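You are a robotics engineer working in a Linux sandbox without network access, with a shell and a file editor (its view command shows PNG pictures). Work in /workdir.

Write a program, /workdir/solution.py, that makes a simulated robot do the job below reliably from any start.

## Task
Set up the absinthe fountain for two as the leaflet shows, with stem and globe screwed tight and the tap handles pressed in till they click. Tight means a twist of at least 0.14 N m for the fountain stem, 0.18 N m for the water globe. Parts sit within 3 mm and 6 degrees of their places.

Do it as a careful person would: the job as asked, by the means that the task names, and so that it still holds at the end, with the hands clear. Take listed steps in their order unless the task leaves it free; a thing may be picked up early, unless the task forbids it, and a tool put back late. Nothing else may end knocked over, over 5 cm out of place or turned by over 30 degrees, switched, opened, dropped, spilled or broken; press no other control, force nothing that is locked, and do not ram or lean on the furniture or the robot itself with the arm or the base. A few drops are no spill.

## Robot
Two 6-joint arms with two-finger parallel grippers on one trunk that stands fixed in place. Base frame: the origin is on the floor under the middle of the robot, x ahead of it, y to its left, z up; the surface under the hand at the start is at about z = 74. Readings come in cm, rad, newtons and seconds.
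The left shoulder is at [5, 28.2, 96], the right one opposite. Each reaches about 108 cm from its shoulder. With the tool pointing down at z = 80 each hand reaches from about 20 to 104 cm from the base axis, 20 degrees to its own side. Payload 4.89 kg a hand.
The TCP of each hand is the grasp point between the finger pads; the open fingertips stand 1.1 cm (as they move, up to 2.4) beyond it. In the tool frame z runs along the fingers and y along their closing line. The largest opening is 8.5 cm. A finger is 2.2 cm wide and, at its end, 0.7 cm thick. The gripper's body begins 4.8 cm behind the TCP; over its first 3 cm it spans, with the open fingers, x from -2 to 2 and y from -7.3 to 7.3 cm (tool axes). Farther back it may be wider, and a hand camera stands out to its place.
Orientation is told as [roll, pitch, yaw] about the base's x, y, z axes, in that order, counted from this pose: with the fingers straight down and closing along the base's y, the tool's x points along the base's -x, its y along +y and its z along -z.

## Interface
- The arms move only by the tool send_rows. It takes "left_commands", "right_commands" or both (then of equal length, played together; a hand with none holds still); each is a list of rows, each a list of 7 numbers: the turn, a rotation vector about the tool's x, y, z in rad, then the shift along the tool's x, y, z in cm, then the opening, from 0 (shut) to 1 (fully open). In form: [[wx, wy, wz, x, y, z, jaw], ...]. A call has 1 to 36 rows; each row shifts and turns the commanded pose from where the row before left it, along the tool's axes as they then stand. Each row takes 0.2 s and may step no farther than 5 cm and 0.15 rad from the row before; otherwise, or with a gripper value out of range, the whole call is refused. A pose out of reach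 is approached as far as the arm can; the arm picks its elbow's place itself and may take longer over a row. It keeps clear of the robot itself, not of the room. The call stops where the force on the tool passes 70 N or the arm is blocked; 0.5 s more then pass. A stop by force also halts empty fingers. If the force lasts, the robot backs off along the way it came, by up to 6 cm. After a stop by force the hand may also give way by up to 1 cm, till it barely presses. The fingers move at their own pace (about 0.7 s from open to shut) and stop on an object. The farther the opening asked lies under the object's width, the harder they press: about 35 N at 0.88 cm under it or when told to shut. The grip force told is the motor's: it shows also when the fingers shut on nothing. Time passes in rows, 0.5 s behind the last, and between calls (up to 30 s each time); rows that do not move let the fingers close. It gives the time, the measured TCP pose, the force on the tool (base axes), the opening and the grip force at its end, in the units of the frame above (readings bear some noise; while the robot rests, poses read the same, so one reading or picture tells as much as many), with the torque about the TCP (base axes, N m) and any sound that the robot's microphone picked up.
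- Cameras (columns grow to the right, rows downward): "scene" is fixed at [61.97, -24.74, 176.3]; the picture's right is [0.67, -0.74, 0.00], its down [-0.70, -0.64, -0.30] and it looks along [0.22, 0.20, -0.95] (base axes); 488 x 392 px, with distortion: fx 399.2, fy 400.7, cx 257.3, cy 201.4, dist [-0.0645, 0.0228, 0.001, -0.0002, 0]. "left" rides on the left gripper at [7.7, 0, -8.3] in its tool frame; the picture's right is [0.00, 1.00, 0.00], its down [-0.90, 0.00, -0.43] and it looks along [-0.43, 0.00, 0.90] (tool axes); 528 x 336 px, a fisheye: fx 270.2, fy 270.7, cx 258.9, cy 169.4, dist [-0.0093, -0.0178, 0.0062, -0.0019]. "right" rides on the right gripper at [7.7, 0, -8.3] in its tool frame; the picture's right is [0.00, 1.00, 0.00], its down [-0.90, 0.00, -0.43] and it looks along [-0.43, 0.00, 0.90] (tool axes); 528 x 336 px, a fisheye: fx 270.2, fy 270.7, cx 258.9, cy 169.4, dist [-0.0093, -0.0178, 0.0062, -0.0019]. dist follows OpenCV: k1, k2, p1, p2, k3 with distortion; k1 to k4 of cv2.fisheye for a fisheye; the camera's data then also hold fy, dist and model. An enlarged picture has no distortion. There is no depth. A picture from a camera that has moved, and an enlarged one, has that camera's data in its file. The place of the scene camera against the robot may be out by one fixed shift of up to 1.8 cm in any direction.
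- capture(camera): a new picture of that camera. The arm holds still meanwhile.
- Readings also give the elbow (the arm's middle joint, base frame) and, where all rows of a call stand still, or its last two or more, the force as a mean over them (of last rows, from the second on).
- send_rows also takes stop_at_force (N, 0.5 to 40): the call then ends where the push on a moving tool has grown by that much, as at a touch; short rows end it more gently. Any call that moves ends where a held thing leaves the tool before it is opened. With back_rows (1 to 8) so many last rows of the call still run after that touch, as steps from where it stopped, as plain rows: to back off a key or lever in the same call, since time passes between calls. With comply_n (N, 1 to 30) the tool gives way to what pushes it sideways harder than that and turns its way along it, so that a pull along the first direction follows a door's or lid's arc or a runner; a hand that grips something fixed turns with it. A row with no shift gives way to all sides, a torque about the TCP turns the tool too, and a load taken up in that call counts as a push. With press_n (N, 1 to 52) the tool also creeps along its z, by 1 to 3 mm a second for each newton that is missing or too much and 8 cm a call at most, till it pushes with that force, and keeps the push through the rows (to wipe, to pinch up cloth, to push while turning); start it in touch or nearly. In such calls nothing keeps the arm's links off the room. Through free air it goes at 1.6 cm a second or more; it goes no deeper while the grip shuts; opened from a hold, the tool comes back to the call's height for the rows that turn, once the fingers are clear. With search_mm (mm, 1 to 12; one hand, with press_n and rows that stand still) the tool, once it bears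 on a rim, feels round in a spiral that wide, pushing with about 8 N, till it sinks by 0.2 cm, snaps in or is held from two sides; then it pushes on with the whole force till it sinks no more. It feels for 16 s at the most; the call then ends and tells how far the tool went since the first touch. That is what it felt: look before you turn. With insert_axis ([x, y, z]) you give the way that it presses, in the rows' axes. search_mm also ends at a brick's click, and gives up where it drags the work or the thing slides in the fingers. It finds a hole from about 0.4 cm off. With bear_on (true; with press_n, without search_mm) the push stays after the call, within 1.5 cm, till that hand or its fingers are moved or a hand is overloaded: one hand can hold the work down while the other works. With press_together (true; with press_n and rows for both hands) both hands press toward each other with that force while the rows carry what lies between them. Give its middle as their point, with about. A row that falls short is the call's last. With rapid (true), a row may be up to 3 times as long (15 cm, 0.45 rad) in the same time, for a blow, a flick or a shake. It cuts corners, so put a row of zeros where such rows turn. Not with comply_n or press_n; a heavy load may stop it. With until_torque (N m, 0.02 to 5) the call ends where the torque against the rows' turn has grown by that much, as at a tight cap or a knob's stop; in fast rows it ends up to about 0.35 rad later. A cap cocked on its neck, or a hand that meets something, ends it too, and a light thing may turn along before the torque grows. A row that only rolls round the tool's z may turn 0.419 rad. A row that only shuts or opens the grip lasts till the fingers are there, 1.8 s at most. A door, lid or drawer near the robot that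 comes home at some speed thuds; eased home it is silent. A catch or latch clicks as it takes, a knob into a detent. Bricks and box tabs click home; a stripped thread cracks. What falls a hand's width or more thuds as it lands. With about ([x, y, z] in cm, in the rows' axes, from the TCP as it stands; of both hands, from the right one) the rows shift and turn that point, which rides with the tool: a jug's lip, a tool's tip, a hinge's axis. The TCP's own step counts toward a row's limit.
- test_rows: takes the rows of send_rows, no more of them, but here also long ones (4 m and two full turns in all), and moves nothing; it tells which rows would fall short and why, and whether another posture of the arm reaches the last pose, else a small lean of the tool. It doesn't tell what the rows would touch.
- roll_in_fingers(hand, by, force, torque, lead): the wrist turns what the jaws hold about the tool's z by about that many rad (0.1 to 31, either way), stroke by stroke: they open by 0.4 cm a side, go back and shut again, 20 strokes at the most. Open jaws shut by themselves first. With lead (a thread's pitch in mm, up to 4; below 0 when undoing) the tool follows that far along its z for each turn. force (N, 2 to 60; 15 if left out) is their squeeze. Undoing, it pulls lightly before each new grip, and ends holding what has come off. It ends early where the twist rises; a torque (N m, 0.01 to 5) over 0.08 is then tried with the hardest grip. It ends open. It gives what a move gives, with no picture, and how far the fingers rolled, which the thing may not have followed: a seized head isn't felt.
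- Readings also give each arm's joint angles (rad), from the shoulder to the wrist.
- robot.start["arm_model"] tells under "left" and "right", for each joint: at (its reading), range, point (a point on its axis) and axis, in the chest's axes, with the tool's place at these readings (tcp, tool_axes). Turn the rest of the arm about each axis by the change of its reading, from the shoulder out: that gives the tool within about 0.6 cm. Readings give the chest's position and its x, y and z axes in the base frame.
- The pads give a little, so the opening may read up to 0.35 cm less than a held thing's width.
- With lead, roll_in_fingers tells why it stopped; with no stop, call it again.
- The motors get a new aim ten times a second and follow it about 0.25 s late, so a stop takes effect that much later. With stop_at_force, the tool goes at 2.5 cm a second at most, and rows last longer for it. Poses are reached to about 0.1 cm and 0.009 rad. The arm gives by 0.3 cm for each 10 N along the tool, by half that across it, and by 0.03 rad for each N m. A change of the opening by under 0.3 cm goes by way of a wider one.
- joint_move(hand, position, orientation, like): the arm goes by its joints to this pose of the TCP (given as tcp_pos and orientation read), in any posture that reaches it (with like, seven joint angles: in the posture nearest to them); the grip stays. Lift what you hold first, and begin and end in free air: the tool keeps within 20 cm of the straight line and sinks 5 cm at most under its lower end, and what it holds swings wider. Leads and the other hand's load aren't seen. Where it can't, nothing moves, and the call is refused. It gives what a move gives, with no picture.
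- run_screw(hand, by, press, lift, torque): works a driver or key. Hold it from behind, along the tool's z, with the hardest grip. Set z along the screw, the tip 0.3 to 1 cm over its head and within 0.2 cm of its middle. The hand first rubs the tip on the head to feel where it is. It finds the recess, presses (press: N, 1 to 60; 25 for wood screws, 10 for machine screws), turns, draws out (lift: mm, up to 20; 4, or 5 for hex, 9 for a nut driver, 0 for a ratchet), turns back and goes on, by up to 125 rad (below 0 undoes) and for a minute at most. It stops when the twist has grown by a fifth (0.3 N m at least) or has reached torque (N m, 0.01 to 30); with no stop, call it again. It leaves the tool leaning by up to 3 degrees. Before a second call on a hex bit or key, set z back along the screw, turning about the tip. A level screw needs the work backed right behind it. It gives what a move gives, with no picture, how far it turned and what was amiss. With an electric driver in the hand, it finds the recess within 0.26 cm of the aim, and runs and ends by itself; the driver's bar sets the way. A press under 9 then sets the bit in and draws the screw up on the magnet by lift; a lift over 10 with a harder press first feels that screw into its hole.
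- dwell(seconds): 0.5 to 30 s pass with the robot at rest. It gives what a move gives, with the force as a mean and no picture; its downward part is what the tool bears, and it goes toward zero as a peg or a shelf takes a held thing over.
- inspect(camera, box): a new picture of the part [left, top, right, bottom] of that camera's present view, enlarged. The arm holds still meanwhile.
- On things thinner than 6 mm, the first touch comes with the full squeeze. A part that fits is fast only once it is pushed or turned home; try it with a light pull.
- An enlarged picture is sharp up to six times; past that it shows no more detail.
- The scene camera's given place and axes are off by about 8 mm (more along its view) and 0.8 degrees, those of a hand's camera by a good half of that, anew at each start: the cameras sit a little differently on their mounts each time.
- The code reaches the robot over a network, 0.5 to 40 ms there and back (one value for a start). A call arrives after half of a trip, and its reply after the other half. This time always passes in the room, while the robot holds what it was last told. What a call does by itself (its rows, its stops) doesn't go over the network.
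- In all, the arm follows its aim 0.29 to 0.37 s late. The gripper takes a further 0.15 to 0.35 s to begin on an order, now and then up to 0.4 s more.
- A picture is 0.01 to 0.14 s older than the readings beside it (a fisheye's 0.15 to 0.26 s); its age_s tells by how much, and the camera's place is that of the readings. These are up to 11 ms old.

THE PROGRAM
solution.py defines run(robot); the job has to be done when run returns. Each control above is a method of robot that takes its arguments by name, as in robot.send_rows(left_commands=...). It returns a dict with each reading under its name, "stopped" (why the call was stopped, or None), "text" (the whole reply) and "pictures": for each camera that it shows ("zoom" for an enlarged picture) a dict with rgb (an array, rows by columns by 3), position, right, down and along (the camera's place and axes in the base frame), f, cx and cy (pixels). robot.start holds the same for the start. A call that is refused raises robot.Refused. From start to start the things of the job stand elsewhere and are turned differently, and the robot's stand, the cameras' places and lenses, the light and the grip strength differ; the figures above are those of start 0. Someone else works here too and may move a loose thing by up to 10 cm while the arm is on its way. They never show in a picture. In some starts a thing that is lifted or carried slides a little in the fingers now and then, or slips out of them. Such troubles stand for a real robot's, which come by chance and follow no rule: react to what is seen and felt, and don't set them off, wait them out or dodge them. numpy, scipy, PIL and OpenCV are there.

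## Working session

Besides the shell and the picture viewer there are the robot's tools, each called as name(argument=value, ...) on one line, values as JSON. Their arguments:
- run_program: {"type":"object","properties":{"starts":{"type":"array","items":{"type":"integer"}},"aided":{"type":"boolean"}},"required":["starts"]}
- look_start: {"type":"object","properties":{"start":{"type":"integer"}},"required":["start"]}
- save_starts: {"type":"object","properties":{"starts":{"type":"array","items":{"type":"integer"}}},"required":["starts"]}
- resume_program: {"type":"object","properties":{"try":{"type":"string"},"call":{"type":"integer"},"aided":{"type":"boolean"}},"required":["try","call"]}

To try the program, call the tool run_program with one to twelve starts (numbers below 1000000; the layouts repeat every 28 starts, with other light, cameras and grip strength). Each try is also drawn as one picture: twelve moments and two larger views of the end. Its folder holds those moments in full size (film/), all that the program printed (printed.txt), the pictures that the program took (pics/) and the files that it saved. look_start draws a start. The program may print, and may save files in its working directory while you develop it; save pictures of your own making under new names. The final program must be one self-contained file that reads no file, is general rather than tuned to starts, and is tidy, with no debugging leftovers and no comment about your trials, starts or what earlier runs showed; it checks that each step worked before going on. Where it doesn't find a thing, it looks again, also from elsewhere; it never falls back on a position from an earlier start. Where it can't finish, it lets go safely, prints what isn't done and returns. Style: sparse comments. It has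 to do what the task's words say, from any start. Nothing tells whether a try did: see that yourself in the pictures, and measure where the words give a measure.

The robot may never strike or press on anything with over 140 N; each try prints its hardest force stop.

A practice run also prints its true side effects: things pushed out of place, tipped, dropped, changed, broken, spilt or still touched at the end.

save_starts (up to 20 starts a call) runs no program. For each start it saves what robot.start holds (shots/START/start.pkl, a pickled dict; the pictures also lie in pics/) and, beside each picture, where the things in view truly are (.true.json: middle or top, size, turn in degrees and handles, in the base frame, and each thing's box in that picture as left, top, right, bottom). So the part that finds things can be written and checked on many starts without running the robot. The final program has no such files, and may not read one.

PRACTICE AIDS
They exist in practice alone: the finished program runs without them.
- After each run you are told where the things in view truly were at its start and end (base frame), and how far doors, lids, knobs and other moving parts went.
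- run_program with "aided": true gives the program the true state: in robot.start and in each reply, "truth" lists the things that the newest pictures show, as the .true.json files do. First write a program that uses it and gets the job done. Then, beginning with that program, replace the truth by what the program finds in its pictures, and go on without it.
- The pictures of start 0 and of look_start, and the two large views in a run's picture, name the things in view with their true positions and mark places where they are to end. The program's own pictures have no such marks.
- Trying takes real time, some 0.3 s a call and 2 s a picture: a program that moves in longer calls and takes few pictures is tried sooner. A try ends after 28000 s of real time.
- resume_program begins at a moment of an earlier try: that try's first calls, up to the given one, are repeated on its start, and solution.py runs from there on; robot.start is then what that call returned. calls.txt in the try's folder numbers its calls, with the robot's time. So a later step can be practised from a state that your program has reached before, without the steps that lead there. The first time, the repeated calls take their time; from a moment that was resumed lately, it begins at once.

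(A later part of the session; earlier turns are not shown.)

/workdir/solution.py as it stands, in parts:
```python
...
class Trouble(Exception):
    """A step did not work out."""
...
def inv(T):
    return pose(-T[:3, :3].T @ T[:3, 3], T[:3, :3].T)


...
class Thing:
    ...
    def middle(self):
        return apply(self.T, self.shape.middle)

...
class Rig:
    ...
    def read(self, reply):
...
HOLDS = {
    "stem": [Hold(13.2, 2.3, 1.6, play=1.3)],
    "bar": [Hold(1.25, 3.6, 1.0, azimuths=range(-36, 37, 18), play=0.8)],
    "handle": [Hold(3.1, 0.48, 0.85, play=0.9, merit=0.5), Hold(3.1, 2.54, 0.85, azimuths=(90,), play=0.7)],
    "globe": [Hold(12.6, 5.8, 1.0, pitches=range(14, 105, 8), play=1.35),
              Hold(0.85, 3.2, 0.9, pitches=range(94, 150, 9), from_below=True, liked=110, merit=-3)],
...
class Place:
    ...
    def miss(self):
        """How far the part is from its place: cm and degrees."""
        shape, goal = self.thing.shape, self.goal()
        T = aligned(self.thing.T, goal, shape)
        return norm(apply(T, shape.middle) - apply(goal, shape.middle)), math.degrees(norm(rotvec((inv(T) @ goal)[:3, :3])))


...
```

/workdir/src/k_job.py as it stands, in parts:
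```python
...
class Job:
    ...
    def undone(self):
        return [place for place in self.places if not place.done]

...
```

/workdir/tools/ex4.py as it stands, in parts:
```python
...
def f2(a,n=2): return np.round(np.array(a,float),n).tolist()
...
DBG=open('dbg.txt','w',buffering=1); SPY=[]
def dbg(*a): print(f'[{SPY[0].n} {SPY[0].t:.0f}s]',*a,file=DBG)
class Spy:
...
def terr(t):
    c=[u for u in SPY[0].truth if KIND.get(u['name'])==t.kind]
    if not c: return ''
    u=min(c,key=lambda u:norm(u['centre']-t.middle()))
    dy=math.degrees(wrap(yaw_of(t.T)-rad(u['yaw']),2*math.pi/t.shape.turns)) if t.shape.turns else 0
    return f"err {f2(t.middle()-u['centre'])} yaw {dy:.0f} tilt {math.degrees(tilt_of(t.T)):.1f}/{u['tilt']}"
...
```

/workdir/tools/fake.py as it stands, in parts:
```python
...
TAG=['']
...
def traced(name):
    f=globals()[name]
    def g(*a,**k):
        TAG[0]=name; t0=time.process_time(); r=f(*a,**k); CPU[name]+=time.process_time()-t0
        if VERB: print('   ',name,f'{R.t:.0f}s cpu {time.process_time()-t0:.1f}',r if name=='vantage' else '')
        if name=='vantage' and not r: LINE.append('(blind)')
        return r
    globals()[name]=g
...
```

```bash
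cd /workdir; cat tools/fake.py tools/ex4.py tools/dev.py tools/mk.sh; cat tools/pl3.py
```

```text
"""Offline check of the job's logic: kinematic robot, oracle vision. usage: fake.py [-v] [-d] starts..."""
exec(open('/workdir/tools/pl1.py').read().split("if __name__")[0])
import traceback,os
WORLDS=pickle.load(open('/workdir/tools/worlds.pk','rb'))
def truth_world(n):
    w=World(); w.table=WORLDS[n][0]; w.things=[Thing(k,T) for k,T in WORLDS[n][1]]
    for h,a in w.arms.items(): a.T=a.aim=home(h)
    return w
VERB='-v' in sys.argv; DIST='-d' in sys.argv
class Fake:
    class Refused(Exception): pass
    def __init__(s,n):
        s.w=truth_world(n); s.start=pickle.load(open(f'/workdir/shots/{n}/start.pkl','rb')); s.rng=np.random.default_rng(n); s.t=0; s.calls=0; s.pics=0
        s.places=leaflet_places(s.w.one('base')); s.hold={h:None for h in HANDS}; s.cmd={h:home(h) for h in HANDS}; s.F={h:0 for h in HANDS}; s.tq={h:0 for h in HANDS}
        for t in s.w.things: t.turn=0; t.clicked=False; t.rest=t.T.copy()
        s.start={**s.start,**s.reply(None,'')}; s.hits=set(); s.slips=set()
    def reply(s,stopped,text):
        r=dict(stopped=stopped,text=text,time=s.t)
        for h,a in s.w.arms.items():
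            r[h+'_tcp_pos']=a.T[:3,3].tolist(); r[h+'_orientation']=Rotation.from_matrix(a.T[:3,:3]@TOOL_DOWN.T).as_euler('xyz').tolist()
            r[h+'_ft_force']=[0,0,s.F[h]]; r[h+'_ft_torque']=[0,0,s.tq[h]]; r[h+'_gripper_width']=a.width
        return r
    def seat(s,t):
        for p in s.places:
            if p.kind==t.kind and norm((t.middle()-apply(p.drawn(),t.shape.middle))[:2])<0.35:
                z=p.drawn()[2,3]
                if t.kind in TWIST: z+=max(0,0.5-LEAD*t.turn)
                if t.kind=='handle' and not t.clicked: z+=0.3
                return z-t.T[2,3],p
        if norm((t.middle()-apply(t.rest,t.shape.middle))[:2])<0.4: return t.rest[2,3]-t.T[2,3],None
        return TABLE_Z-t.skin()[:,2].min(),None
    def grab(s,h,jaw):
        a=s.w.arms[h]
        if s.hold[h] is not None:
            if jaw>a.width: t=s.hold[h]; t.T=shifted(t.T,s.seat(t)[0]*UP); s.hold[h]=a.load=None; a.width=jaw; s.F[h]=s.tq[h]=0; s.cmd[h]=a.T
            return
        if jaw<a.width-0.01:
            tip=fingertip(max(jaw,0.1)); G=np.mgrid[-1.1:1.1:9j,-a.width/2:a.width/2:0.04,tip-3.75:tip:31j].reshape(3,-1).T
            for t in s.w.things:
                if norm(t.middle()-a.T[:3,3])<t.shape.radius+4:
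                    y=G[t.distance(apply(a.T,G),0.1)<0.02,1]
                    if len(y) and np.ptp(y)>jaw:
                        s.hold[h]=a.load=t; a.width=np.ptp(y); a.grip=shifted(inv(a.T)@t.T,vec(0,-(y.min()+y.max())/2,0)); return
        a.width=jaw
    def send_rows(s,left_commands=None,right_commands=None,stop_at_force=None,until_torque=None):
        s.calls+=1; stopped=None; text=''; C={h:c for h,c in (('left',left_commands),('right',right_commands)) if c}
        n=len(next(iter(C.values()))); assert 1<=n<=36 and all(len(c)==n for c in C.values()); assert stop_at_force is None or .5<=stop_at_force<=40
        for k in range(n):
            s.t+=0.2
            for h,c in C.items():
                r=vec(*c[k]); a=s.w.arms[h]; assert np.isfinite(r).all() and 0<=r[6]<=1
                if norm(r[:3])>0.15 or norm(r[3:6])>5: print('  REFUSED',norm(r[:3]),norm(r[3:6])); raise s.Refused('row too long')
                before=s.cmd[h]; T=s.cmd[h]=before@pose(r[3:6],rot(r[:3])); t=s.hold[h]; q=joints_for(h,T)
                if joint_room(q)[0]<0: print('  OUT OF REACH',h,T[:3,3],q); s.cmd[h]=before; stopped='blocked'; break
                a.T=T
                if t is not None:
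                    t.T=T@a.grip; deep,p=s.seat(t); s.F[h]=0
                    if p and t.kind in TWIST and deep>-0.3:
                        t.turn+=yaw_of(before@inv(T)); s.tq[h]=max(0,t.turn-0.5/LEAD)*0.65; deep=min(deep,0) if norm(r[:3])>0 else deep
                        if until_torque and s.tq[h]>until_torque+0.05: stopped='torque'
                    if deep>0:
                        a.T=shifted(T,deep*UP); t.T=a.T@a.grip; s.F[h]=deep/0.025
                        if stop_at_force and s.F[h]>stop_at_force: stopped='force'; s.F[h]=0
                        if t.kind=='handle' and p and s.F[h]>15 and not t.clicked: t.clicked=True; text='heard: click'
                    if DIST and t not in s.slips and not p and -deep>2 and s.rng.random()<0.02 and t.kind not in ('bar',):
                        s.slips.add(t); s.hold[h]=a.load=None; a.width=r[6]*8.5; stopped='left the tool'
                        rests=RESTS[t.kind][2] or RESTS[t.kind][1][:1]; tilt,z=rests[0]
                        s.drop(t,pose(R=rot_z(s.rng.uniform(0,6.3)))@resting(t.shape,(rad(tilt),0,0),z),'slip')
                s.grab(h,r[6]*8.5)
                if norm(r[:6])>0:
                    B=gripper_balls(a.width); P=np.vstack([apply(a.T,B[:,:3]),arm_at(h,q)[1][0]]); rr=np.r_[B[:,3],ARM_RADII]
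                    for u in s.w.things:
                        if u is not s.hold[h] and (h,u) not in s.hits and (d:=(u.distance(P,rr)-rr).min())<-0.05: s.hits.add((h,u)); print('  HIT',h,u.kind,round(d,2),'call',s.calls,TAG[0])
                    if (P[:,2]-rr).min()<73.97: print('  HIT table',TAG[0])
            if stopped: break
        if stopped:
            for h in C: s.cmd[h]=s.w.arms[h].T
        s.t+=0.5+(0.7 if n==1 else 0)
        return s.reply(stopped,text)
    def drop(s,t,T0,why):
        for r in np.r_[np.full(30,10),np.full(100,30)]:
            c=t.middle()*[1,1,0]+s.rng.uniform(3,r)*heading(s.rng.uniform(0,6.3)); T=shifted(T0,c); P=apply(T,t.shape.skin)
            if s.w.from_rim(P).min()>2 and s.w.distance(P,np.full(len(P),3.),[u for u in s.w.things if u is not t],False).min()>2: t.T=t.rest=T; print('  *',why,t.kind,c[:2].round(),f'tilt {math.degrees(tilt_of(T)):.0f}'); return
    def capture(s,camera): s.pics+=1; return dict(pictures={camera:s.start['pictures'][camera].copy()})
    def inspect(s,camera,box): s.pics+=1; return dict(pictures={'zoom':s.start['pictures'][camera].copy()})
TAG=['']
def fit(world,views,thing,freedom,widest,frame=None):
    c=[u for u in R.w.things if u.kind==thing.kind]; u=min(c,key=lambda u:norm(u.middle()-thing.middle()))
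    if norm(u.middle()-thing.middle())>0.7 or abs(tilt_of(u.T)-tilt_of(thing.T))>0.3: return 0.1
    thing.T=aligned(u.T,thing.T,u.shape); return 0.55
def find(world,views,kind,step,rests,count,centre=None,reach=0.,yaws=None):
    return [(0.5,Thing(kind,u.T)) for u in R.w.all(kind) if norm((u.middle()-centre)[:2])<reach and all(norm(u.middle()-t.middle())>1 for t in world.all(kind))]
def survey(rig):
    rig.world.table=R.w.table
    for k in RESTS:
        while k not in FURNITURE and len(R.w.all(k))<(2 if k in PAIRS else 1):
            t=Thing(k,pose((70,0,74))); t.turn=0; t.clicked=False; R.w.things.append(t); R.drop(t,resting(t.shape),'added')
    rig.world.things=[Thing(t.kind,t.T) for t in R.w.things]
_take=take
def take(rig,p):
    G=inv(p.grip); k=p.thing.kind
    LINE.append(f"{k[:3]}:{p.hand[0].upper()}{math.degrees(math.acos(-G[2,2])):.0f}{'f' if G[2,0]>1e-3 else ''}"+(f'h{HOLDS[k].index(p.hold)}' if len(HOLDS[k])>1 else '')+(f'a{math.degrees(p.arc):.0f}' if k in TWIST and p.final else '')+('' if p.final else '>'))
    u=min(R.w.all(k),key=lambda u:norm(u.middle()-p.thing.middle()))
    if DIST and R.rng.random()<0.15 and not p.thing.placed: R.drop(u,shifted(resting(u.shape,rotvec(u.T[:3,:3])),0*UP),'moved')
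    return _take(rig,p)
def traced(name):
    f=globals()[name]
    def g(*a,**k):
        TAG[0]=name; t0=time.process_time(); r=f(*a,**k); CPU[name]+=time.process_time()-t0
        if VERB: print('   ',name,f'{R.t:.0f}s cpu {time.process_time()-t0:.1f}',r if name=='vantage' else '')
        if name=='vantage' and not r: LINE.append('(blind)')
        return r
    globals()[name]=g
for _n in ('take','put','set_down','screw','press','vantage','let_go','search','trapped_parts','plan_move','go_home'): traced(_n)
for n in [int(a) for a in sys.argv[1:] if a[0]!='-']:
    R=Fake(n); LINE=[]; CPU=collections.Counter(); t0=time.process_time(); print(f'== {n}',flush=True)
    try: run(R)
    except Exception: traceback.print_exc()
    off=[p.kind for p in R.places if min(norm(t.middle()-apply(p.drawn(),t.shape.middle)) for t in R.w.all(p.kind))>0.3]
    print(' ',' '.join(LINE)); print(f'  sim {R.t:.0f}s calls {R.calls} pics {R.pics} cpu {time.process_time()-t0:.0f}s',{k:round(v) for k,v in CPU.items() if v>5},'OFF' if off else 'OK',off or '',flush=True)


import pickle, time, json, traceback, os
def f2(a,n=2): return np.round(np.array(a,float),n).tolist()
TAG=['']; NPIC=[0]; VERB=[1]
KIND={'fountain base':'base','fountain stem':'stem','tap crossbar':'bar','tap handle':'handle','water globe':'globe','ice basket':'basket','fountain lid':'lid','absinthe glass':'glass','slotted spoon':'spoon','sugar cube':'sugar','peg board':'board','drying block':'drying block','spoon rest':'spoon rest','leaflet':'leaflet'}
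DBG=open('dbg.txt','w',buffering=1); SPY=[]
def dbg(*a): print(f'[{SPY[0].n} {SPY[0].t:.0f}s]',*a,file=DBG)
class Spy:
    def __init__(s,robot): s.robot=robot; s.start=robot.start; s.truth=robot.start.get('truth',[]); s.n=0; s.t=0; SPY[:]=[s]
    def __getattr__(s,name):
        f=getattr(s.robot,name)
        def call(**kw):
            r=f(**kw); s.n+=1; s.t=r.get('time',s.t)
            if 'truth' in r and name in('capture','inspect'): s.truth=r['truth']
            if name not in('capture','inspect'):
                hands=[h for h in HANDS if h+'_commands' in kw] or [kw.get('hand','left')]; h=hands[0]
                opts={k:(f2(v) if isinstance(v,list) else v) for k,v in kw.items() if 'commands' not in k}
                extra=[l for l in r['text'].split('\n') if l and not l.startswith(('left','right','time','chest','truth','- ','Truth'))]
                dbg('  .',h[0],len(kw.get(h+'_commands',[])),opts or '',f2(r[h+'_tcp_pos']),'F',f2(r.get(h+'_mean force',r[h+'_ft_force']),1),'T',f2(r[h+'_ft_torque']),'w',r[h+'_gripper_width'],r[h+'_gripper_force'],r['stopped'] or '',' '.join(extra)[:260])
            return r
        return call
_view=Rig.view
def _logview(rig,camera,picture):
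    v=_view(rig,camera,picture)
    if picture is not rig.robot.start['pictures'][camera]:
        pic={k:x for k,x in picture.items()}
        with open('log.pk','ab') as f:
            pickle.dump(dict(tag=TAG[0],cam=camera,pic=pic,tool=v.tool,opening=v.opening,others=v.others,truth=rig.robot.truth,T=v.T,call=rig.robot.n,
                table=rig.world.table,things=[(t.kind,t.T) for t in rig.world.things]),f)
        v.index=NPIC[0]; NPIC[0]+=1
    return v
Rig.view=_logview
def terr(t):
    c=[u for u in SPY[0].truth if KIND.get(u['name'])==t.kind]
    if not c: return ''
    u=min(c,key=lambda u:norm(u['centre']-t.middle()))
    dy=math.degrees(wrap(yaw_of(t.T)-rad(u['yaw']),2*math.pi/t.shape.turns)) if t.shape.turns else 0
    return f"err {f2(t.middle()-u['centre'])} yaw {dy:.0f} tilt {math.degrees(tilt_of(t.T)):.1f}/{u['tilt']}"
_fit=fit
def fit(world,views,thing,freedom,widest,frame=None):
    T=thing.T; m=thing.middle(); s=_fit(world,views,thing,freedom,widest,frame)
    if len(views)<4: dbg('fit',thing.kind,[v.index for v in views],f'share {s:.2f} moved',f2(thing.middle()-m),f'{math.degrees(norm(rotvec((inv(T)@thing.T)[:3,:3]))):.1f}deg',terr(thing))
    return s
def traced(name):
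    f=globals()[name]
    def g(*a,**k):
        P=[x for x in a if isinstance(x,Plan)]
        if P and name=='take':
            p=P[0]; G=inv(p.grip); dbg('PLAN',p.thing.kind,p.hand,f'pitch {math.degrees(math.acos(-G[2,2])):.0f}','flip' if G[2,0]>1e-3 else '',f'hold {HOLDS[p.thing.kind].index(p.hold)} arc {math.degrees(p.arc):.0f}',p.final,'at',f2(p.thing.middle(),1))
        else: dbg('>',name)
        TAG[0]=name
        return f(*a,**k)
    globals()[name]=g
for _n in ('take','put','set_aside','screw','press','watch','let_go','survey'): traced(_n)
import pickle,sys,glob,json
from PIL import Image,ImageDraw
sys.path.insert(0,'/workdir/tools')
from mont import mont
for _f in sorted(glob.glob('/workdir/src/*.py')): exec(compile(open(_f).read(),_f,'exec'))
np.set_printoptions(precision=3,suppress=True,linewidth=160)
def loadlog(run):
    L=pickle.load(open(f'/workdir/runs/{run}/log.pkl','rb'))
    return [View(e['pic'],e['cam'],e['tool']) for e in L]
def rectify(v,origin,ex,ey,xr,yr,res,grid=1.0):
    xs=np.arange(xr[0],xr[1],res); ys=np.arange(yr[1],yr[0],-res)
    P=np.array(origin)+xs[None,:,None]*np.array(ex)+ys[:,None,None]*np.array(ey)
    uv=v.project(P).astype(np.float32)
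    im=Image.fromarray(cv2.remap(v.rgb,uv[...,0],uv[...,1],cv2.INTER_CUBIC))
    d=ImageDraw.Draw(im,'RGBA')
    if grid:
        for x in np.arange(math.ceil(xr[0]/grid)*grid,xr[1],grid):
            px=(x-xr[0])/res; d.line([px,0,px,im.height],fill=(255,0,255,70)); d.text((px+2,2),f'{x:g}',fill=(255,0,0))
        for y in np.arange(math.ceil(yr[0]/grid)*grid,yr[1],grid):
            py=(yr[1]-y)/res; d.line([0,py,im.width,py],fill=(255,0,255,70)); d.text((2,py-10),f'{y:g}',fill=(255,0,0))
    return im
def side(v,foot,xr,yr,res,grid=0.5):
    d=np.array(foot)-v.T[:3,3]; d[2]=0; d=unit(d)
    return rectify(v,foot,np.cross(d,UP),UP,xr,yr,res,grid)
import time
KIND={'fountain base':'base','fountain stem':'stem','tap crossbar':'bar','tap handle':'handle','water globe':'globe','ice basket':'basket','fountain lid':'lid','absinthe glass':'glass','slotted spoon':'spoon','sugar cube':'sugar','peg board':'board','drying block':'drying block','spoon rest':'spoon rest','leaflet':'leaflet'}
def overlay(world,v,things=None,scale=1,flip=True,crop=None):
    im=Image.fromarray(v.rgb).resize((int(v.size[0]*scale),int(v.size[1]*scale)),Image.BICUBIC); d=ImageDraw.Draw(im)
    for t in (world.things if things is None else things):
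        P,_=outline(world,v,t)
        for u in (v.project(apply(t.T,P))+0.5)*scale: d.rectangle([u[0]-.5,u[1]-.5,u[0]+.5,u[1]+.5],fill=(255,0,255))
    if crop is not None:
        uv=(v.project(apply(crop.T,crop.shape.skin))+.5)*scale; c=(uv.min(0)+uv.max(0))/2; h=0.62*np.ptp(uv,axis=0).max()
        im=im.crop([*(c-h),*(c+h)]).resize((400,400),Image.BICUBIC)
    return im.rotate(180) if flip and v.T[2,1]>0 else im
def err(s,t):
    from truth import things
    c=[u for u in things(s) if KIND[u['name']]==t.kind]
    if not c: return None
    u=min(c,key=lambda u:norm(u['centre']-t.middle()))
    dy=math.degrees(wrap(yaw_of(t.T)-rad(u['yaw']),2*math.pi/t.shape.turns)) if t.shape.turns else 0
    return np.r_[t.middle()-u['centre'],dy]
def loadpk(run):
    V=[]
    with open(glob.glob(f'/workdir/runs/{run}/log.pk')[0],'rb') as f:
        while True:
            try: e=pickle.load(f)
            except EOFError: break
            v=View(e['pic'],e['cam'],e['tool']); v.opening,v.others,v.T,v.e=e['opening'],[np.r_[o[0],o[1]][None] if isinstance(o,tuple) else o for o in e['others']],e['T'],e; V.append(v)
    return V
def world_of(v):
    w=World(); w.table=v.e['table']; w.things=[Thing(k,T) for k,T in v.e['things']]; return w
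def plain(v,tag=''):
    im=Image.fromarray(v.rgb); im=im.rotate(180) if v.T[2,1]>0 else im
    ImageDraw.Draw(im).text((3,3),str(tag),fill=(255,0,255)); return im
#!/bin/bash
cd /workdir; cat src/*.py tools/ex4.py ${1:-/tmp/explore.py} > solution.py; python3 -m py_compile solution.py && python3 -m pyflakes solution.py 2>/dev/null | grep -v -e 'redefinition' -e 'imported but unused'; true
import sys; A=sys.argv[1:]; __name__='x'
exec(open('/workdir/tools/pl1.py').read())
def why(w,hand,T,opening,near,skip=()):
    q=joints_for(hand,T); Tt,arm=arm_at(hand,q); b=gripper_balls(opening)
    P=np.vstack([apply(T,b[:,:3]),arm[0]]); r=np.r_[b[:,3]+np.where(np.arange(len(b))<PAD_BALLS,.05,.2),ARM_RADII+1]; out=[]
    for t in w.things:
        if t in skip: continue
        d=t.distance(P,r+3)-r
        if t in near: d=d*np.where(np.arange(len(d))<PAD_BALLS,20,2)
        out.append((round(float(d.min()),1),t.kind,int(d.argmin())))
    d=(P[:,2]-74-r)*np.where(np.arange(len(r))<PAD_BALLS,20,2); out.append((round(float(d.min()),1),'table',int(d.argmin())))
    out.append((round(float(w.slack(hand,q,opening,skip,near=near)[0]),1),'~all',-1))
    return min(out)
if True:
  for a in A:
    s,n=map(int,a.split(':')); w=truth_world(s); B=w.one('base').T
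    z=HUB_Z+STEM_Z; g=z+BAR_Z; b=g+GLOBE_Z-BASKET_DEPTH
    steps=[('stem',(0,0,HUB_Z),0),('bar',(0,0,z),0),('handle',(6.5,0,g-PIN),0),('handle',(-6.5,0,g-PIN),0),('globe',(0,0,g),0),('basket',(0,0,b),0),('lid',(0,0,b+BASKET_Z-LID_PLUG),0)]
    steps+=[(k,(x,y,zz),a) for k,y,zz,a in (('glass',0,COASTER_Z,0),('spoon',-2.65,COASTER_Z+GLASS_Z,-math.pi/2),('sugar',0,COASTER_Z+GLASS_Z+.2,0)) for x in (9.7,-9.7)]
    for i,(k,p,an) in enumerate(steps):
        goal=B@pose(p,rot_z(an)); t=min([t for t in w.all(k) if not t.placed],key=lambda t:norm(t.middle()-goal[:3,3]))
        if i==abs(n) and n<0: break
        t.T=goal; t.placed=True
        if i==n: break
    S=Stances(w,t,t.T,alike_turns(t.shape),HOVER.get(k,1.5)); near=w.touching(t); print(a,k,t.T[:3,3],'ok',np.isfinite(S.score).sum())
    for hand in HANDS:
        line=''
        for gi,(hold,G,_) in enumerate(S.grips):
            q=joints_for(hand,S.tools[gi]); ks=np.flatnonzero(joint_room(q)>0.12)
            if len(ks): r=max((why(w,hand,S.tools[gi,j],hold.open,near),j) for j in ks); line+=f" {math.degrees(math.acos(-G[2,2])):.0f}{'f' if G[2,0]>1e-3 else ''}:{r[0][1]}{r[0][2]}={r[0][0]}"
        print('  ',hand,line)
```

```bash
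cd /workdir; python3 - <<'EOF'
s=open('tools/ex4.py').read()
s=s.replace("s.n=0; s.t=0; SPY[:]=[s]","s.n=0; s.t=0; s.Refused=robot.Refused; SPY[:]=[s]")
s=s.replace("def dbg(*a): print(f'[{SPY[0].n} {SPY[0].t:.0f}s]',*a,file=DBG)","def dbg(*a): print(f'[{SPY[0].n} {SPY[0].t:.0f}s]',*a,file=DBG)\nT00=time.time()")
s=s[:s.index("def traced(name)")]
s+='''def traced(name,owner=None):
    f=globals()[name] if owner is None else getattr(owner,name)
    def g(*a,**k):
        P=[x for x in a if isinstance(x,Plan)]
        if P and name=='take':
            p=P[0]; G=inv(p.grip); dbg('PLAN',p.thing.kind,p.hand,f'pitch {math.degrees(math.acos(-G[2,2])):.0f}','flip' if G[2,0]>1e-3 else '',f'hold {HOLDS[p.thing.kind].index(p.hold)} arc {math.degrees(p.arc):.0f}',p.final,'at',f2(p.thing.middle(),1),f'wall {time.time()-T00:.0f} cpu {time.process_time():.0f}')
        else: dbg('>',name)
        TAG[0]=name
        r=f(*a,**k)
        if name in('bed','watch','tighten','twist_on'): dbg('<',name,r if isinstance(r,bool) else f2(r,3))
        if name=='check': dbg('< CHECK',a[1].kind,'seen',r,'done',a[1].done,'miss',f2(a[1].miss()[0]),f2(np.degrees(a[1].miss()[1]),1))
        if name=='survey':
            for t in a[0].world.things: dbg('   found',t.kind,f2(t.middle(),1),terr(t))
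            dbg('   missing',a[0].world.missing)
        return r
    if owner is None: globals()[name]=g
    else: setattr(owner,name,g)
for _n in ('take','put','set_down','screw','press','watch','let_go','survey','bed','tighten','twist_on','search','check_base','measure_load'): traced(_n)
for _n in ('check','look_again','mend'): traced(_n,Job)
_advance=Job.advance; BAD=collections.Counter(); LIMIT=[3,1700]
def advance(job,whim):
    place=job.undone()[0]
    if job.rig.robot.t>LIMIT[1]:
        dbg('TIME CAP'); print('time cap; undone',[p.kind for p in job.undone()]); job.places=[p for p in job.places if p.done]; return
    if BAD[place]>=LIMIT[0] or place.retries>=LIMIT[0]:
        gone=[place]
        for p in job.places:
            if p.on in gone and not p.done and not (p.on.thing is not None and p.on.thing.placed): gone.append(p)
        print('dropped',[p.kind for p in gone]); dbg('DROPPED',[p.kind for p in gone])
        for p in gone:
            if p.thing is not None and p.thing.placed: p.done=True
            else: job.places.remove(p)
        job.world.missing.clear()
        return
    try: _advance(job,whim)
    except (Trouble,job.rig.robot.Refused) as e:
        BAD[place]+=1; dbg('TROUBLE',place.kind,e)
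        if 'does not go down' in str(e) and place.kind in ENTERED: ENTERED[place.kind]+=0.4
        raise
    except Exception as e:
        BAD[place]+=1; dbg('BUG',traceback.format_exc()); raise Trouble(f'BUG {e!r}')
Job.advance=advance
_run=run
def run(robot): _run(Spy(robot))
'''
open('tools/ex5.py','w').write(s)
open('tools/mk.sh','w').write('''#!/bin/bash
cd /workdir; cat src/*.py tools/ex5.py $1 > solution.py; python3 -m py_compile solution.py && wc -l solution.py
''')
EOF
tools/mk.sh; sed -n 1,45p tools/ex5.py | cut -c1-200 | head -5; ls runs; head -30 runs/011*0/dbg.txt 2>/dev/null | cut -c1-200
export OMP_NUM_THREADS=1; (nice -n 19 timeout 3000 python3 tools/fake.py -d 0 1 2 3 4 7 8 10 > /tmp/f2.txt 2>&1 &)
```

```text
2106 solution.py


import pickle, time, json, traceback, os
def f2(a,n=2): return np.round(np.array(a,float),n).tolist()
TAG=['']; NPIC=[0]; VERB=[1]
002_start0
003_start0
004_start0
005_start0
006_start0
007_start10
007_start11
007_start17
007_start4
008_start0
009_start0
009_start8
010_start1
010_start10
010_start11
010_start14
010_start17
010_start2
010_start3
010_start4
010_start6
010_start8
011_start14
011_start3
011_start7
```

run_program(starts=[0,4,6,10,11,17], aided=true)

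```text
start 0: the program ran to its end; ended at 1567 s after 754 calls; force stops 0; side effects: none; picture: runs/012_start0/film.png
truly, at the start (base frame, cm): fountain base middle [83.0, -2.0, 76.6], turned -90.0 degrees; tap crossbar middle [62.5, 8.3, 75.1], turned 103.0 degrees; ice basket middle [95.4, -0.9, 75.9], turned -173.0 degrees; fountain lid middle [71.1, -4.8, 76.0], turned -88.0 degrees; absinthe glass middle [93.4, -17.3, 79.3], turned 88.0 degrees; slotted spoon middle [71.4, -32.5, 75.3], turned -87.0 degrees; sugar cube middle [98.2, -33.9, 74.8], turned 70.0 degrees; absinthe glass middle [62.3, -15.8, 79.3], turned -172.0 degrees; slotted spoon middle [78.2, -32.2, 75.3], turned -87.0 degrees; sugar cube middle [63.5, -7.7, 74.8], turned -81.0 degrees; fountain stem middle [73.1, 21.3, 84.3], turned 2.0 degrees; tap handle middle [74.6, 5.7, 75.9], turned -15.0 degrees; tap handle middle [68.8, 36.3, 75.9], turned 16.0 degrees; water globe middle [97.1, 23.8, 79.3], turned 93.0 degrees; drying block middle [63.8, 26.0, 75.0], turned -90.0 degrees; spoon rest middle [74.8, -32.6, 74.6], turned -87.0 degrees
truly, at the end (base frame, cm): fountain base middle [84.1, -2.0, 76.6], turned -90.0 degrees; tap crossbar middle [84.1, -2.1, 94.1], turned -93.0 degrees; ice basket middle [95.4, -0.9, 75.9], turned -173.0 degrees; fountain lid middle [71.1, -4.8, 76.0], turned -88.0 degrees; absinthe glass middle [84.0, -11.8, 81.1], turned 72.0 degrees; slotted spoon middle [81.5, 7.8, 86.5], turned 180.0 degrees; sugar cube middle [98.2, -33.9, 74.8], turned 70.0 degrees; absinthe glass middle [84.2, 7.7, 81.1], turned 125.0 degrees; slotted spoon middle [81.5, -11.7, 86.5], turned 180.0 degrees; sugar cube middle [84.3, -11.6, 87.4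], turned -2.0 degrees; fountain stem middle [84.1, -2.0, 87.2], turned 17.0 degrees; tap handle middle [83.8, -8.5, 95.5], turned 88.0 degrees; tap handle middle [84.4, 4.3, 95.5], turned -91.0 degrees; water globe middle [98.0, 23.7, 79.0], turned 89.0 degrees; back bar lamp switch rocker middle [67.0, 58.5, 119.3], turned to 7.0 degrees (shut -7.0, open 7.0)
truly, parts that move: back bar lamp switch rocker turns from -7 (shut) to 7 (open) degrees: 7 at the start, 7 to 7 on the way, 7 at the end
At the handle: the handle did not click
At the handle: the handle did not click
At the handle: the handle did not click
dropped ['handle']
At the handle: the handle did not click
At the handle: the handle did not click
At the handle: the handle did not click
dropped ['handle']
At the globe: the globe does not go down onto its place
At the globe: the globe is no longer where it was seen
At the globe: the globe met something over its place
dropped ['globe', 'basket', 'lid']
At the sugar: no grip takes the sugar to its place
At the sugar: no grip takes the sugar to its place
At the sugar: no grip takes the sugar to its place
dropped ['sugar']
The fountain is set up.

start 4: the program ran to its end; ended at 1441 s after 669 calls; force stops 0; side effects: none; picture: runs/012_start4/film.png
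truly, at the start (base frame, cm): fountain base middle [83.0, -8.0, 76.6], turned 180.0 degrees; tap crossbar middle [92.9, 5.8, 75.1], turned 159.0 degrees; ice basket middle [75.4, 4.5, 75.9], turned -22.0 degrees; fountain lid middle [72.2, -19.9, 76.0], turned -71.0 degrees; absinthe glass middle [62.6, -11.8, 79.3], turned -1.0 degrees; slotted spoon middle [62.6, 12.8, 75.3], turned 171.0 degrees; sugar cube middle [84.6, -18.3, 74.8], turned 102.0 degrees; absinthe glass middle [48.7, -10.1, 79.3], turned -154.0 degrees; slotted spoon middle [61.5, 6.1, 75.3], turned 171.0 degrees; sugar cube middle [80.1, -20.6, 74.8], turned 131.0 degrees; fountain stem middle [106.5, -10.5, 84.3], turned -89.0 degrees; tap handle middle [96.5, 14.5, 75.9], turned 149.0 degrees; tap handle middle [86.7, 14.2, 75.9], turned -32.0 degrees; water globe middle [104.6, -29.7, 80.7], turned 85.0 degrees; spoon rest middle [61.8, 9.5, 74.6], turned 171.0 degrees; leaflet middle [75.9, -37.2, 87.3], turned 178.0 degrees
truly, at the end (base frame, cm): fountain base middle [82.8, -8.1, 76.6], turned 180.0 degrees; tap crossbar middle [82.8, -8.1, 94.1], turned 180.0 degrees; ice basket middle [75.4, 4.5, 75.9], turned -22.0 degrees; fountain lid middle [72.2, -19.9, 76.0], turned -71.0 degrees; absinthe glass middle [92.3, -7.9, 81.1], turned -29.0 degrees; slotted spoon middle [73.0, -5.5, 86.5], turned 90.0 degrees; sugar cube middle [92.3, -8.0, 87.4], turned -90.0 degrees; absinthe glass middle [72.9, -8.0, 81.1], turned 148.0 degrees; slotted spoon middle [92.4, -5.5, 86.5], turned 90.0 degrees; sugar cube middle [73.0, -8.1, 87.4], turned 87.0 degrees; fountain stem middle [82.8, -8.1, 87.2], turned -39.0 degrees; tap handle middle [76.4, -8.1, 95.5], turned -180.0 degrees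; tap handle middle [89.2, -8.1, 95.5], turned -1.0 degrees; water globe middle [107.1, -41.4, 79.3], turned 84.0 degrees
At the handle: the handle did not click
At the handle: the handle did not click
At the handle: the handle did not click
dropped ['handle']
At the handle: the handle did not click
At the handle: the handle did not click
At the handle: the handle did not click
dropped ['handle']
At the globe: the globe is no longer where it was seen
At the globe: no grip takes the globe to its place
At the globe: no grip takes the globe to its place
dropped ['globe', 'basket', 'lid']
The fountain is set up.

start 6: the program ran to its end; ended at 1653 s after 756 calls; force stops 0; side effects: none; picture: runs/012_start6/film.png
truly, at the start (base frame, cm): fountain base middle [95.1, 4.4, 76.6], turned 76.0 degrees; tap crossbar middle [69.8, 9.5, 75.1], turned -87.0 degrees; ice basket middle [86.9, -18.9, 75.9], turned -167.0 degrees; fountain lid middle [78.5, 10.8, 76.0], turned -27.0 degrees; absinthe glass middle [93.7, -33.9, 79.3], turned -155.0 degrees; slotted spoon middle [69.1, -25.4, 75.3], turned -98.0 degrees; sugar cube middle [84.3, -33.3, 74.8], turned -166.0 degrees; absinthe glass middle [73.2, -10.2, 79.3], turned -172.0 degrees; slotted spoon middle [75.9, -26.3, 75.3], turned -98.0 degrees; sugar cube middle [71.7, -38.0, 74.8], turned -62.0 degrees; fountain stem middle [80.2, 33.8, 84.3], turned -2.0 degrees; tap handle middle [63.9, 17.3, 75.9], turned -51.0 degrees; tap handle middle [65.6, 43.4, 75.9], turned 131.0 degrees; water globe middle [93.0, 41.7, 80.7], turned 178.0 degrees; drying block middle [68.8, 31.0, 75.0], turned -90.0 degrees; spoon rest middle [72.5, -26.1, 74.6], turned -98.0 degrees
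truly, at the end (base frame, cm): fountain base middle [95.7, 4.4, 76.6], turned 73.0 degrees; tap crossbar middle [95.7, 4.4, 94.1], turned -115.0 degrees; ice basket middle [95.7, 4.5, 107.7], turned -149.0 degrees; fountain lid middle [95.8, 4.5, 110.9], turned -57.0 degrees; absinthe glass middle [92.7, -4.9, 81.1], turned -139.0 degrees; slotted spoon middle [69.1, -25.4, 75.3], turned -98.0 degrees; sugar cube middle [79.9, -2.1, 74.8], turned 90.0 degrees; absinthe glass middle [98.3, 13.7, 81.1], turned 124.0 degrees; slotted spoon middle [75.9, -26.3, 75.3], turned -98.0 degrees; sugar cube middle [71.7, -38.0, 74.8], turned -62.0 degrees; fountain stem middle [95.7, 4.4, 87.2], turned 12.0 degrees; tap handle middle [98.4, 10.3, 95.5], turned -113.0 degrees; tap handle middle [93.1, -1.4, 95.5], turned 65.0 degrees; water globe middle [95.7, 4.4, 102.0], turned 162.0 degrees
At the handle: the handle did not click
At the handle: the handle did not click
At the handle: no hand can get at the handle
dropped ['handle']
At the handle: the handle did not click
At the handle: the handle did not click
At the handle: the handle did not click
dropped ['handle']
At the bar: no hand can get at the bar
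At the bar: no hand can get at the bar
At the bar: no hand can get at the bar
dropped ['bar']
At the spoon: no grip takes the spoon to its place
At the spoon: no grip takes the spoon to its place
At the spoon: no grip takes the spoon to its place
dropped ['spoon', 'sugar']
At the spoon: no grip takes the spoon to its place
At the spoon: no grip takes the spoon to its place
At the spoon: no grip takes the spoon to its place
dropped ['spoon', 'sugar']
The fountain is set up.

start 10: the program ran to its end; ended at 1595 s after 724 calls; force stops 0; side effects: none; picture: runs/012_start10/film.png
truly, at the start (base frame, cm): fountain base middle [83.0, -2.0, 76.6], turned -90.0 degrees; tap crossbar middle [61.3, 5.8, 75.1], turned 87.0 degrees; ice basket middle [67.3, -13.4, 75.9], turned 163.0 degrees; fountain lid middle [95.4, -1.2, 76.0], turned -6.0 degrees; absinthe glass middle [84.9, -29.7, 79.3], turned -134.0 degrees; slotted spoon middle [68.0, -33.4, 75.3], turned -98.0 degrees; sugar cube middle [60.1, -11.3, 74.8], turned -155.0 degrees; absinthe glass middle [95.4, -13.3, 79.3], turned -97.0 degrees; slotted spoon middle [74.8, -34.4, 75.3], turned -98.0 degrees; sugar cube middle [84.3, -39.1, 74.8], turned 112.0 degrees; fountain stem middle [78.0, 26.4, 84.3], turned 6.0 degrees; tap handle middle [70.1, 9.5, 75.9], turned 155.0 degrees; tap handle middle [72.3, -5.0, 75.9], turned 13.0 degrees; water globe middle [105.9, 30.3, 79.0], turned -141.0 degrees; spoon rest middle [71.4, -34.1, 74.6], turned -98.0 degrees; drying block middle [63.8, 26.0, 75.0], turned -90.0 degrees
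truly, at the end (base frame, cm): fountain base middle [82.5, -2.6, 76.6], turned -96.0 degrees; tap crossbar middle [82.4, -2.6, 94.1], turned -104.0 degrees; ice basket middle [82.4, -2.7, 107.7], turned 130.0 degrees; fountain lid middle [82.4, -2.7, 110.9], turned -1.0 degrees; absinthe glass middle [81.5, -12.2, 81.1], turned 54.0 degrees; slotted spoon middle [79.0, -12.0, 86.5], turned 174.0 degrees; sugar cube middle [83.5, 7.0, 87.4], turned -94.0 degrees; absinthe glass middle [83.2, 7.1, 81.1], turned -148.0 degrees; slotted spoon middle [80.7, 7.3, 86.5], turned 175.0 degrees; sugar cube middle [81.6, -12.3, 87.4], turned 84.0 degrees; fountain stem middle [82.5, -2.6, 87.2], turned 26.0 degrees; tap handle middle [70.1, 9.5, 75.9], turned 155.0 degrees; tap handle middle [72.8, -4.8, 75.1], turned 10.0 degrees; water globe middle [82.5, -2.6, 102.0], turned 148.0 degrees; back bar lamp switch rocker middle [67.0, 58.5, 119.3], turned to 7.0 degrees (shut -7.0, open 7.0)
truly, parts that move: back bar lamp switch rocker turns from -7 (shut) to 7 (open) degrees: 7 at the start, 7 to 7 on the way, 7 at the end
At the handle: the handle slipped out of the fingers
At the handle: no grip takes the handle to its place
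At the handle: no grip takes the handle to its place
dropped ['handle']
At the handle: no grip takes the handle to its place
At the handle: no grip takes the handle to its place
At the handle: no grip takes the handle to its place
dropped ['handle']
At the globe: the globe does not go down onto its place
At the bar: no hand can get at the bar
At the bar: no hand can get at the bar
At the bar: no hand can get at the bar
dropped ['bar']
At the glass: the glass slipped out of the fingers
At the spoon: the spoon slipped out of the fingers
At the spoon: the right arm was stopped on its way: stopped in row 1 (right hand): the held thing left the tool; the commanded pose is now the measured one
The fountain is set up.

start 11: the program ran to its end; ended at 1740 s after 817 calls; force stops 0; side effects: none; picture: runs/012_start11/film.png
truly, at the start (base frame, cm): fountain base middle [78.5, 10.6, 76.6], turned -135.0 degrees; tap crossbar middle [82.7, -2.6, 75.1], turned -128.0 degrees; ice basket middle [46.4, -11.3, 75.9], turned 75.0 degrees; fountain lid middle [56.0, -5.0, 76.0], turned 120.0 degrees; absinthe glass middle [57.8, 14.9, 79.3], turned -27.0 degrees; slotted spoon middle [46.8, 7.5, 75.3], turned -138.0 degrees; sugar cube middle [65.9, -1.9, 74.8], turned -117.0 degrees; absinthe glass middle [60.4, -14.5, 79.3], turned -76.0 degrees; slotted spoon middle [51.4, 2.4, 75.3], turned -138.0 degrees; sugar cube middle [55.9, -25.9, 74.8], turned -115.0 degrees; fountain stem middle [98.2, 34.3, 84.3], turned -57.0 degrees; tap handle middle [83.2, 35.9, 75.9], turned -52.0 degrees; tap handle middle [82.9, 30.3, 75.9], turned 61.0 degrees; water globe middle [106.3, 19.8, 81.9], turned -142.0 degrees; drying block middle [84.7, 44.0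, 75.0], turned -135.0 degrees; spoon rest middle [48.9, 4.8, 74.6], turned -138.0 degrees
truly, at the end (base frame, cm): fountain base middle [78.9, 10.9, 76.6], turned -136.0 degrees; tap crossbar middle [78.9, 10.9, 94.1], turned -136.0 degrees; ice basket middle [78.8, 10.9, 107.7], turned -13.0 degrees; fountain lid middle [78.8, 10.9, 110.9], turned 40.0 degrees; absinthe glass middle [85.9, 17.8, 81.1], turned -148.0 degrees; slotted spoon middle [70.1, 6.0, 86.5], turned 134.0 degrees; sugar cube middle [86.0, 17.4, 87.4], turned 134.0 degrees; absinthe glass middle [71.7, 4.2, 81.1], turned -95.0 degrees; slotted spoon middle [84.1, 19.6, 86.5], turned 134.0 degrees; sugar cube middle [55.9, -25.9, 74.8], turned -115.0 degrees; fountain stem middle [78.9, 10.9, 87.2], turned -68.0 degrees; tap handle middle [74.3, 6.5, 95.5], turned 43.0 degrees; tap handle middle [83.5, 15.3, 95.5], turned 43.0 degrees; water globe middle [78.9, 10.9, 102.0], turned 105.0 degrees
At the handle: the handle did not click
At the handle: the handle did not click
At the handle: the handle did not click
dropped ['handle']
At the handle: the handle did not click
At the handle: the handle did not click
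At the handle: the handle did not click
dropped ['handle']
time cap; undone ['sugar', 'sugar']
The fountain is set up.

start 17: the program ran to its end; ended at 1188 s after 540 calls; force stops 0; side effects: ab globe is still touched; picture: runs/012_start17/film.png
truly, at the start (base frame, cm): fountain base middle [83.0, 3.0, 76.6], turned -90.0 degrees; tap crossbar middle [66.3, 9.8, 75.1], turned -51.0 degrees; ice basket middle [62.6, -5.2, 75.9], turned 125.0 degrees; fountain lid middle [72.2, -7.8, 76.0], turned -8.0 degrees; absinthe glass middle [92.2, -28.3, 79.3], turned 18.0 degrees; slotted spoon middle [65.8, -23.9, 75.3], turned -101.0 degrees; sugar cube middle [91.3, -19.1, 74.8], turned 128.0 degrees; absinthe glass middle [82.8, -23.6, 79.3], turned -50.0 degrees; slotted spoon middle [72.5, -25.1, 75.3], turned -101.0 degrees; sugar cube middle [92.3, 0.0, 74.8], turned -136.0 degrees; fountain stem middle [77.1, 29.4, 84.3], turned 11.0 degrees; tap handle middle [66.9, 47.3, 75.9], turned -166.0 degrees; tap handle middle [74.3, 40.7, 75.9], turned 162.0 degrees; water globe middle [102.9, 28.1, 79.0], turned 97.0 degrees; drying block middle [63.8, 31.0, 75.0], turned -90.0 degrees; peg board middle [83.4, 30.7, 75.1], turned -79.0 degrees
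truly, at the end (base frame, cm): fountain base middle [83.9, 2.5, 76.6], turned -91.0 degrees; tap crossbar middle [83.9, 2.5, 94.1], turned 81.0 degrees; ice basket middle [62.6, -5.2, 75.9], turned 125.0 degrees; fountain lid middle [72.2, -7.8, 76.0], turned -8.0 degrees; absinthe glass middle [92.2, -28.3, 79.3], turned 18.0 degrees; slotted spoon middle [65.8, -23.9, 75.3], turned -101.0 degrees; sugar cube middle [91.3, -19.1, 74.8], turned 128.0 degrees; absinthe glass middle [82.8, -23.6, 79.3], turned -50.0 degrees; slotted spoon middle [72.5, -25.1, 75.3], turned -101.0 degrees; sugar cube middle [62.1, 3.4, 74.8], turned 89.0 degrees; fountain stem middle [83.9, 2.5, 87.2], turned 92.0 degrees; tap handle middle [82.9, -3.8, 95.5], turned 82.0 degrees; tap handle middle [85.0, 8.8, 95.5], turned 81.0 degrees; water globe middle [103.0, 26.6, 78.9], turned 72.0 degrees; peg board middle [92.5, 31.8, 75.1], turned -71.0 degrees; leaflet middle [110.5, -11.5, 87.3], turned -88.0 degrees
At the handle: the handle did not click
At the handle: the handle did not click
At the handle: the handle did not click
dropped ['handle']
At the handle: the handle did not click
At the handle: the handle did not click
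At the handle: the handle did not click
dropped ['handle']
At the globe: the globe met something over its place
At the globe: the globe met something over its place
At the globe: the globe met something over its place
dropped ['globe', 'basket', 'lid']
At the glass: the globe met something over its place
At the glass: the globe met something over its place
At the glass: the globe met something over its place
dropped ['glass', 'spoon', 'sugar']
At the glass: the globe met something over its place
At the glass: the globe met something over its place
At the glass: the globe met something over its place
dropped ['glass', 'spoon', 'sugar']
The hands are not clear: the globe met something over its place
The fountain is set up.
```

```bash
cd /workdir; cat /tmp/f2.txt | cut -c1-220 | head -70; ls runs/012_start0; grep -n "PLAN" runs/012_start0/dbg.txt | cut -c1-160
```

```text
== 0
  * slip stem [75. 19.] tilt 90
At the stem: the stem slipped out of the fingers
At the stem: no grip takes the stem to its place
At the stem: no grip takes the stem to its place
At the stem: no grip takes the stem to its place
At the stem: no grip takes the stem to its place
At the stem: no grip takes the stem to its place
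At the stem: no grip takes the stem to its place
At the stem: no grip takes the stem to its place
At the stem: no grip takes the stem to its place
At the stem: no grip takes the stem to its place
At the stem: no grip takes the stem to its place
At the stem: no grip takes the stem to its place
Not done: stem, bar, handle, handle, globe, basket, lid, glass, glass, spoon, spoon, sugar, sugar
  ste:L38a135
  sim 47s calls 14 pics 30 cpu 41s {'plan_move': 39, 'trapped_parts': 27} OFF ['stem', 'bar', 'handle', 'handle', 'globe', 'basket', 'lid', 'glass', 'glass', 'spoon', 'spoon', 'sugar', 'sugar']
== 1
  * slip handle [77. 31.] tilt 106
At the handle: the handle slipped out of the fingers
At the handle: no grip takes the handle to its place
At the handle: no grip takes the handle to its place
At the handle: no grip takes the handle to its place
At the handle: no grip takes the handle to its place
At the handle: no grip takes the handle to its place
At the handle: no grip takes the handle to its place
At the handle: no grip takes the handle to its place
At the handle: no grip takes the handle to its place
At the handle: no grip takes the handle to its place
At the handle: no grip takes the handle to its place
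At the handle: no grip takes the handle to its place
Not done: handle, globe, basket, lid, glass, glass, spoon, spoon, sugar, sugar
  ste:L38a135 bar:L38f han:L30h0 han:L22h0
  sim 364s calls 120 pics 59 cpu 36s {'plan_move': 28, 'trapped_parts': 23} OFF ['handle', 'globe', 'basket', 'lid', 'glass', 'glass', 'spoon', 'spoon', 'sugar', 'sugar']
== 2
  * slip handle [75.  6.] tilt 106
At the handle: the handle slipped out of the fingers
  * slip handle [82. 31.] tilt 106
At the handle: the handle slipped out of the fingers
At the handle: no grip takes the handle to its place
At the handle: no grip takes the handle to its place
At the handle: no grip takes the handle to its place
At the handle: no grip takes the handle to its place
At the handle: no grip takes the handle to its place
At the handle: no grip takes the handle to its place
At the handle: no grip takes the handle to its place
At the handle: no grip takes the handle to its place
At the handle: no grip takes the handle to its place
At the handle: no grip takes the handle to its place
Not done: handle, handle, globe, basket, lid, glass, glass, spoon, spoon, sugar, sugar
  lid:L46> ste:L38a135 bar:L38 han:L38h0 han:L30fh0
  sim 405s calls 126 pics 61 cpu 58s {'plan_move': 44, 'trapped_parts': 37} OFF ['handle', 'handle', 'globe', 'basket', 'lid', 'glass', 'glass', 'spoon', 'spoon', 'sugar', 'sugar']
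== 3
  * moved stem [85. 15.] tilt 0
At the stem: the stem is no longer where it was seen
  * slip stem [100.   9.] tilt 90
At the stem: the stem slipped out of the fingers
At the stem: no grip takes the stem to its place
At the stem: no grip takes the stem to its place
At the stem: no grip takes the stem to its place
At the stem: no grip takes the stem to its place
At the stem: no grip takes the stem to its place
At the stem: no grip takes the stem to its place
At the stem: no grip takes the stem to its place
At the stem: no grip takes the stem to its place
At the stem: no grip takes the stem to its place
At the stem: no grip takes the stem to its place
Not done: stem, bar, handle, handle, globe, basket, lid, glass, glass, spoon, spoon, sugar, sugar
  ste:L38a135 ste:R38a135
  sim 94s calls 25 pics 36 cpu 67s {'plan_move': 64, 'trapped_parts': 54} OFF ['stem', 'bar', 'handle', 'handle', 'globe', 'basket', 'lid', 'glass', 'glass', 'spoon', 'spoon', 'sugar', 'sugar']
calls.txt
dbg.txt
film
film.png
log.pk
pics
printed.txt
solution.py
37:[35 55s] PLAN stem left pitch 38  hold 0 arc 135 True at [73.0, 21.4, 84.4] wall 370 cpu 88
160:[131 353s] PLAN bar left pitch 38  hold 0 arc 0 True at [62.4, 8.4, 75.1] wall 837 cpu 94
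225:[172 434s] PLAN handle right pitch 22  hold 0 arc 0 True at [74.6, 5.7, 75.9] wall 969 cpu 98
333:[231 549s] PLAN handle right pitch 12  hold 0 arc 0 False at [83.9, -8.5, 95.4] wall 1121 cpu 101
403:[277 637s] PLAN handle right pitch 38  hold 0 arc 0 False at [84.0, -8.4, 95.3] wall 1231 cpu 104
450:[317 706s] PLAN handle left pitch 22  hold 0 arc 0 True at [68.6, 36.4, 75.9] wall 1330 cpu 107
553:[371 815s] PLAN handle left pitch 30 flip hold 0 arc 0 False at [84.4, 4.4, 95.4] wall 1472 cpu 112
624:[418 907s] PLAN handle right pitch 38  hold 0 arc 0 False at [84.5, 4.3, 95.5] wall 1599 cpu 115
671:[458 977s] PLAN globe left pitch 86  hold 0 arc 75 True at [97.2, 24.1, 79.4] wall 1685 cpu 118
862:[555 1137s] PLAN globe left pitch 94  hold 0 arc 75 True at [97.1, 24.0, 79.2] wall 1904 cpu 127
899:[573 1192s] PLAN globe left pitch 102  hold 0 arc 75 True at [98.4, 23.9, 79.0] wall 1964 cpu 142
1010:[615 1293s] PLAN glass right pitch 46  hold 0 arc 30 True at [93.4, -17.3, 79.3] wall 2083 cpu 149
1084:[640 1345s] PLAN glass left pitch 46  hold 0 arc 45 True at [62.2, -15.8, 79.3] wall 2145 cpu 155
1164:[671 1406s] PLAN spoon right pitch 0  hold 1 arc 135 True at [78.2, -32.3, 75.2] wall 2216 cpu 161
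1222:[694 1456s] PLAN spoon right pitch 38  hold 0 arc 135 True at [71.4, -32.6, 75.2] wall 2280 cpu 165
1284:[721 1510s] PLAN sugar right pitch 46  hold 0 arc 0 True at [63.4, -7.7, 74.8] wall 2362 cpu 170
```

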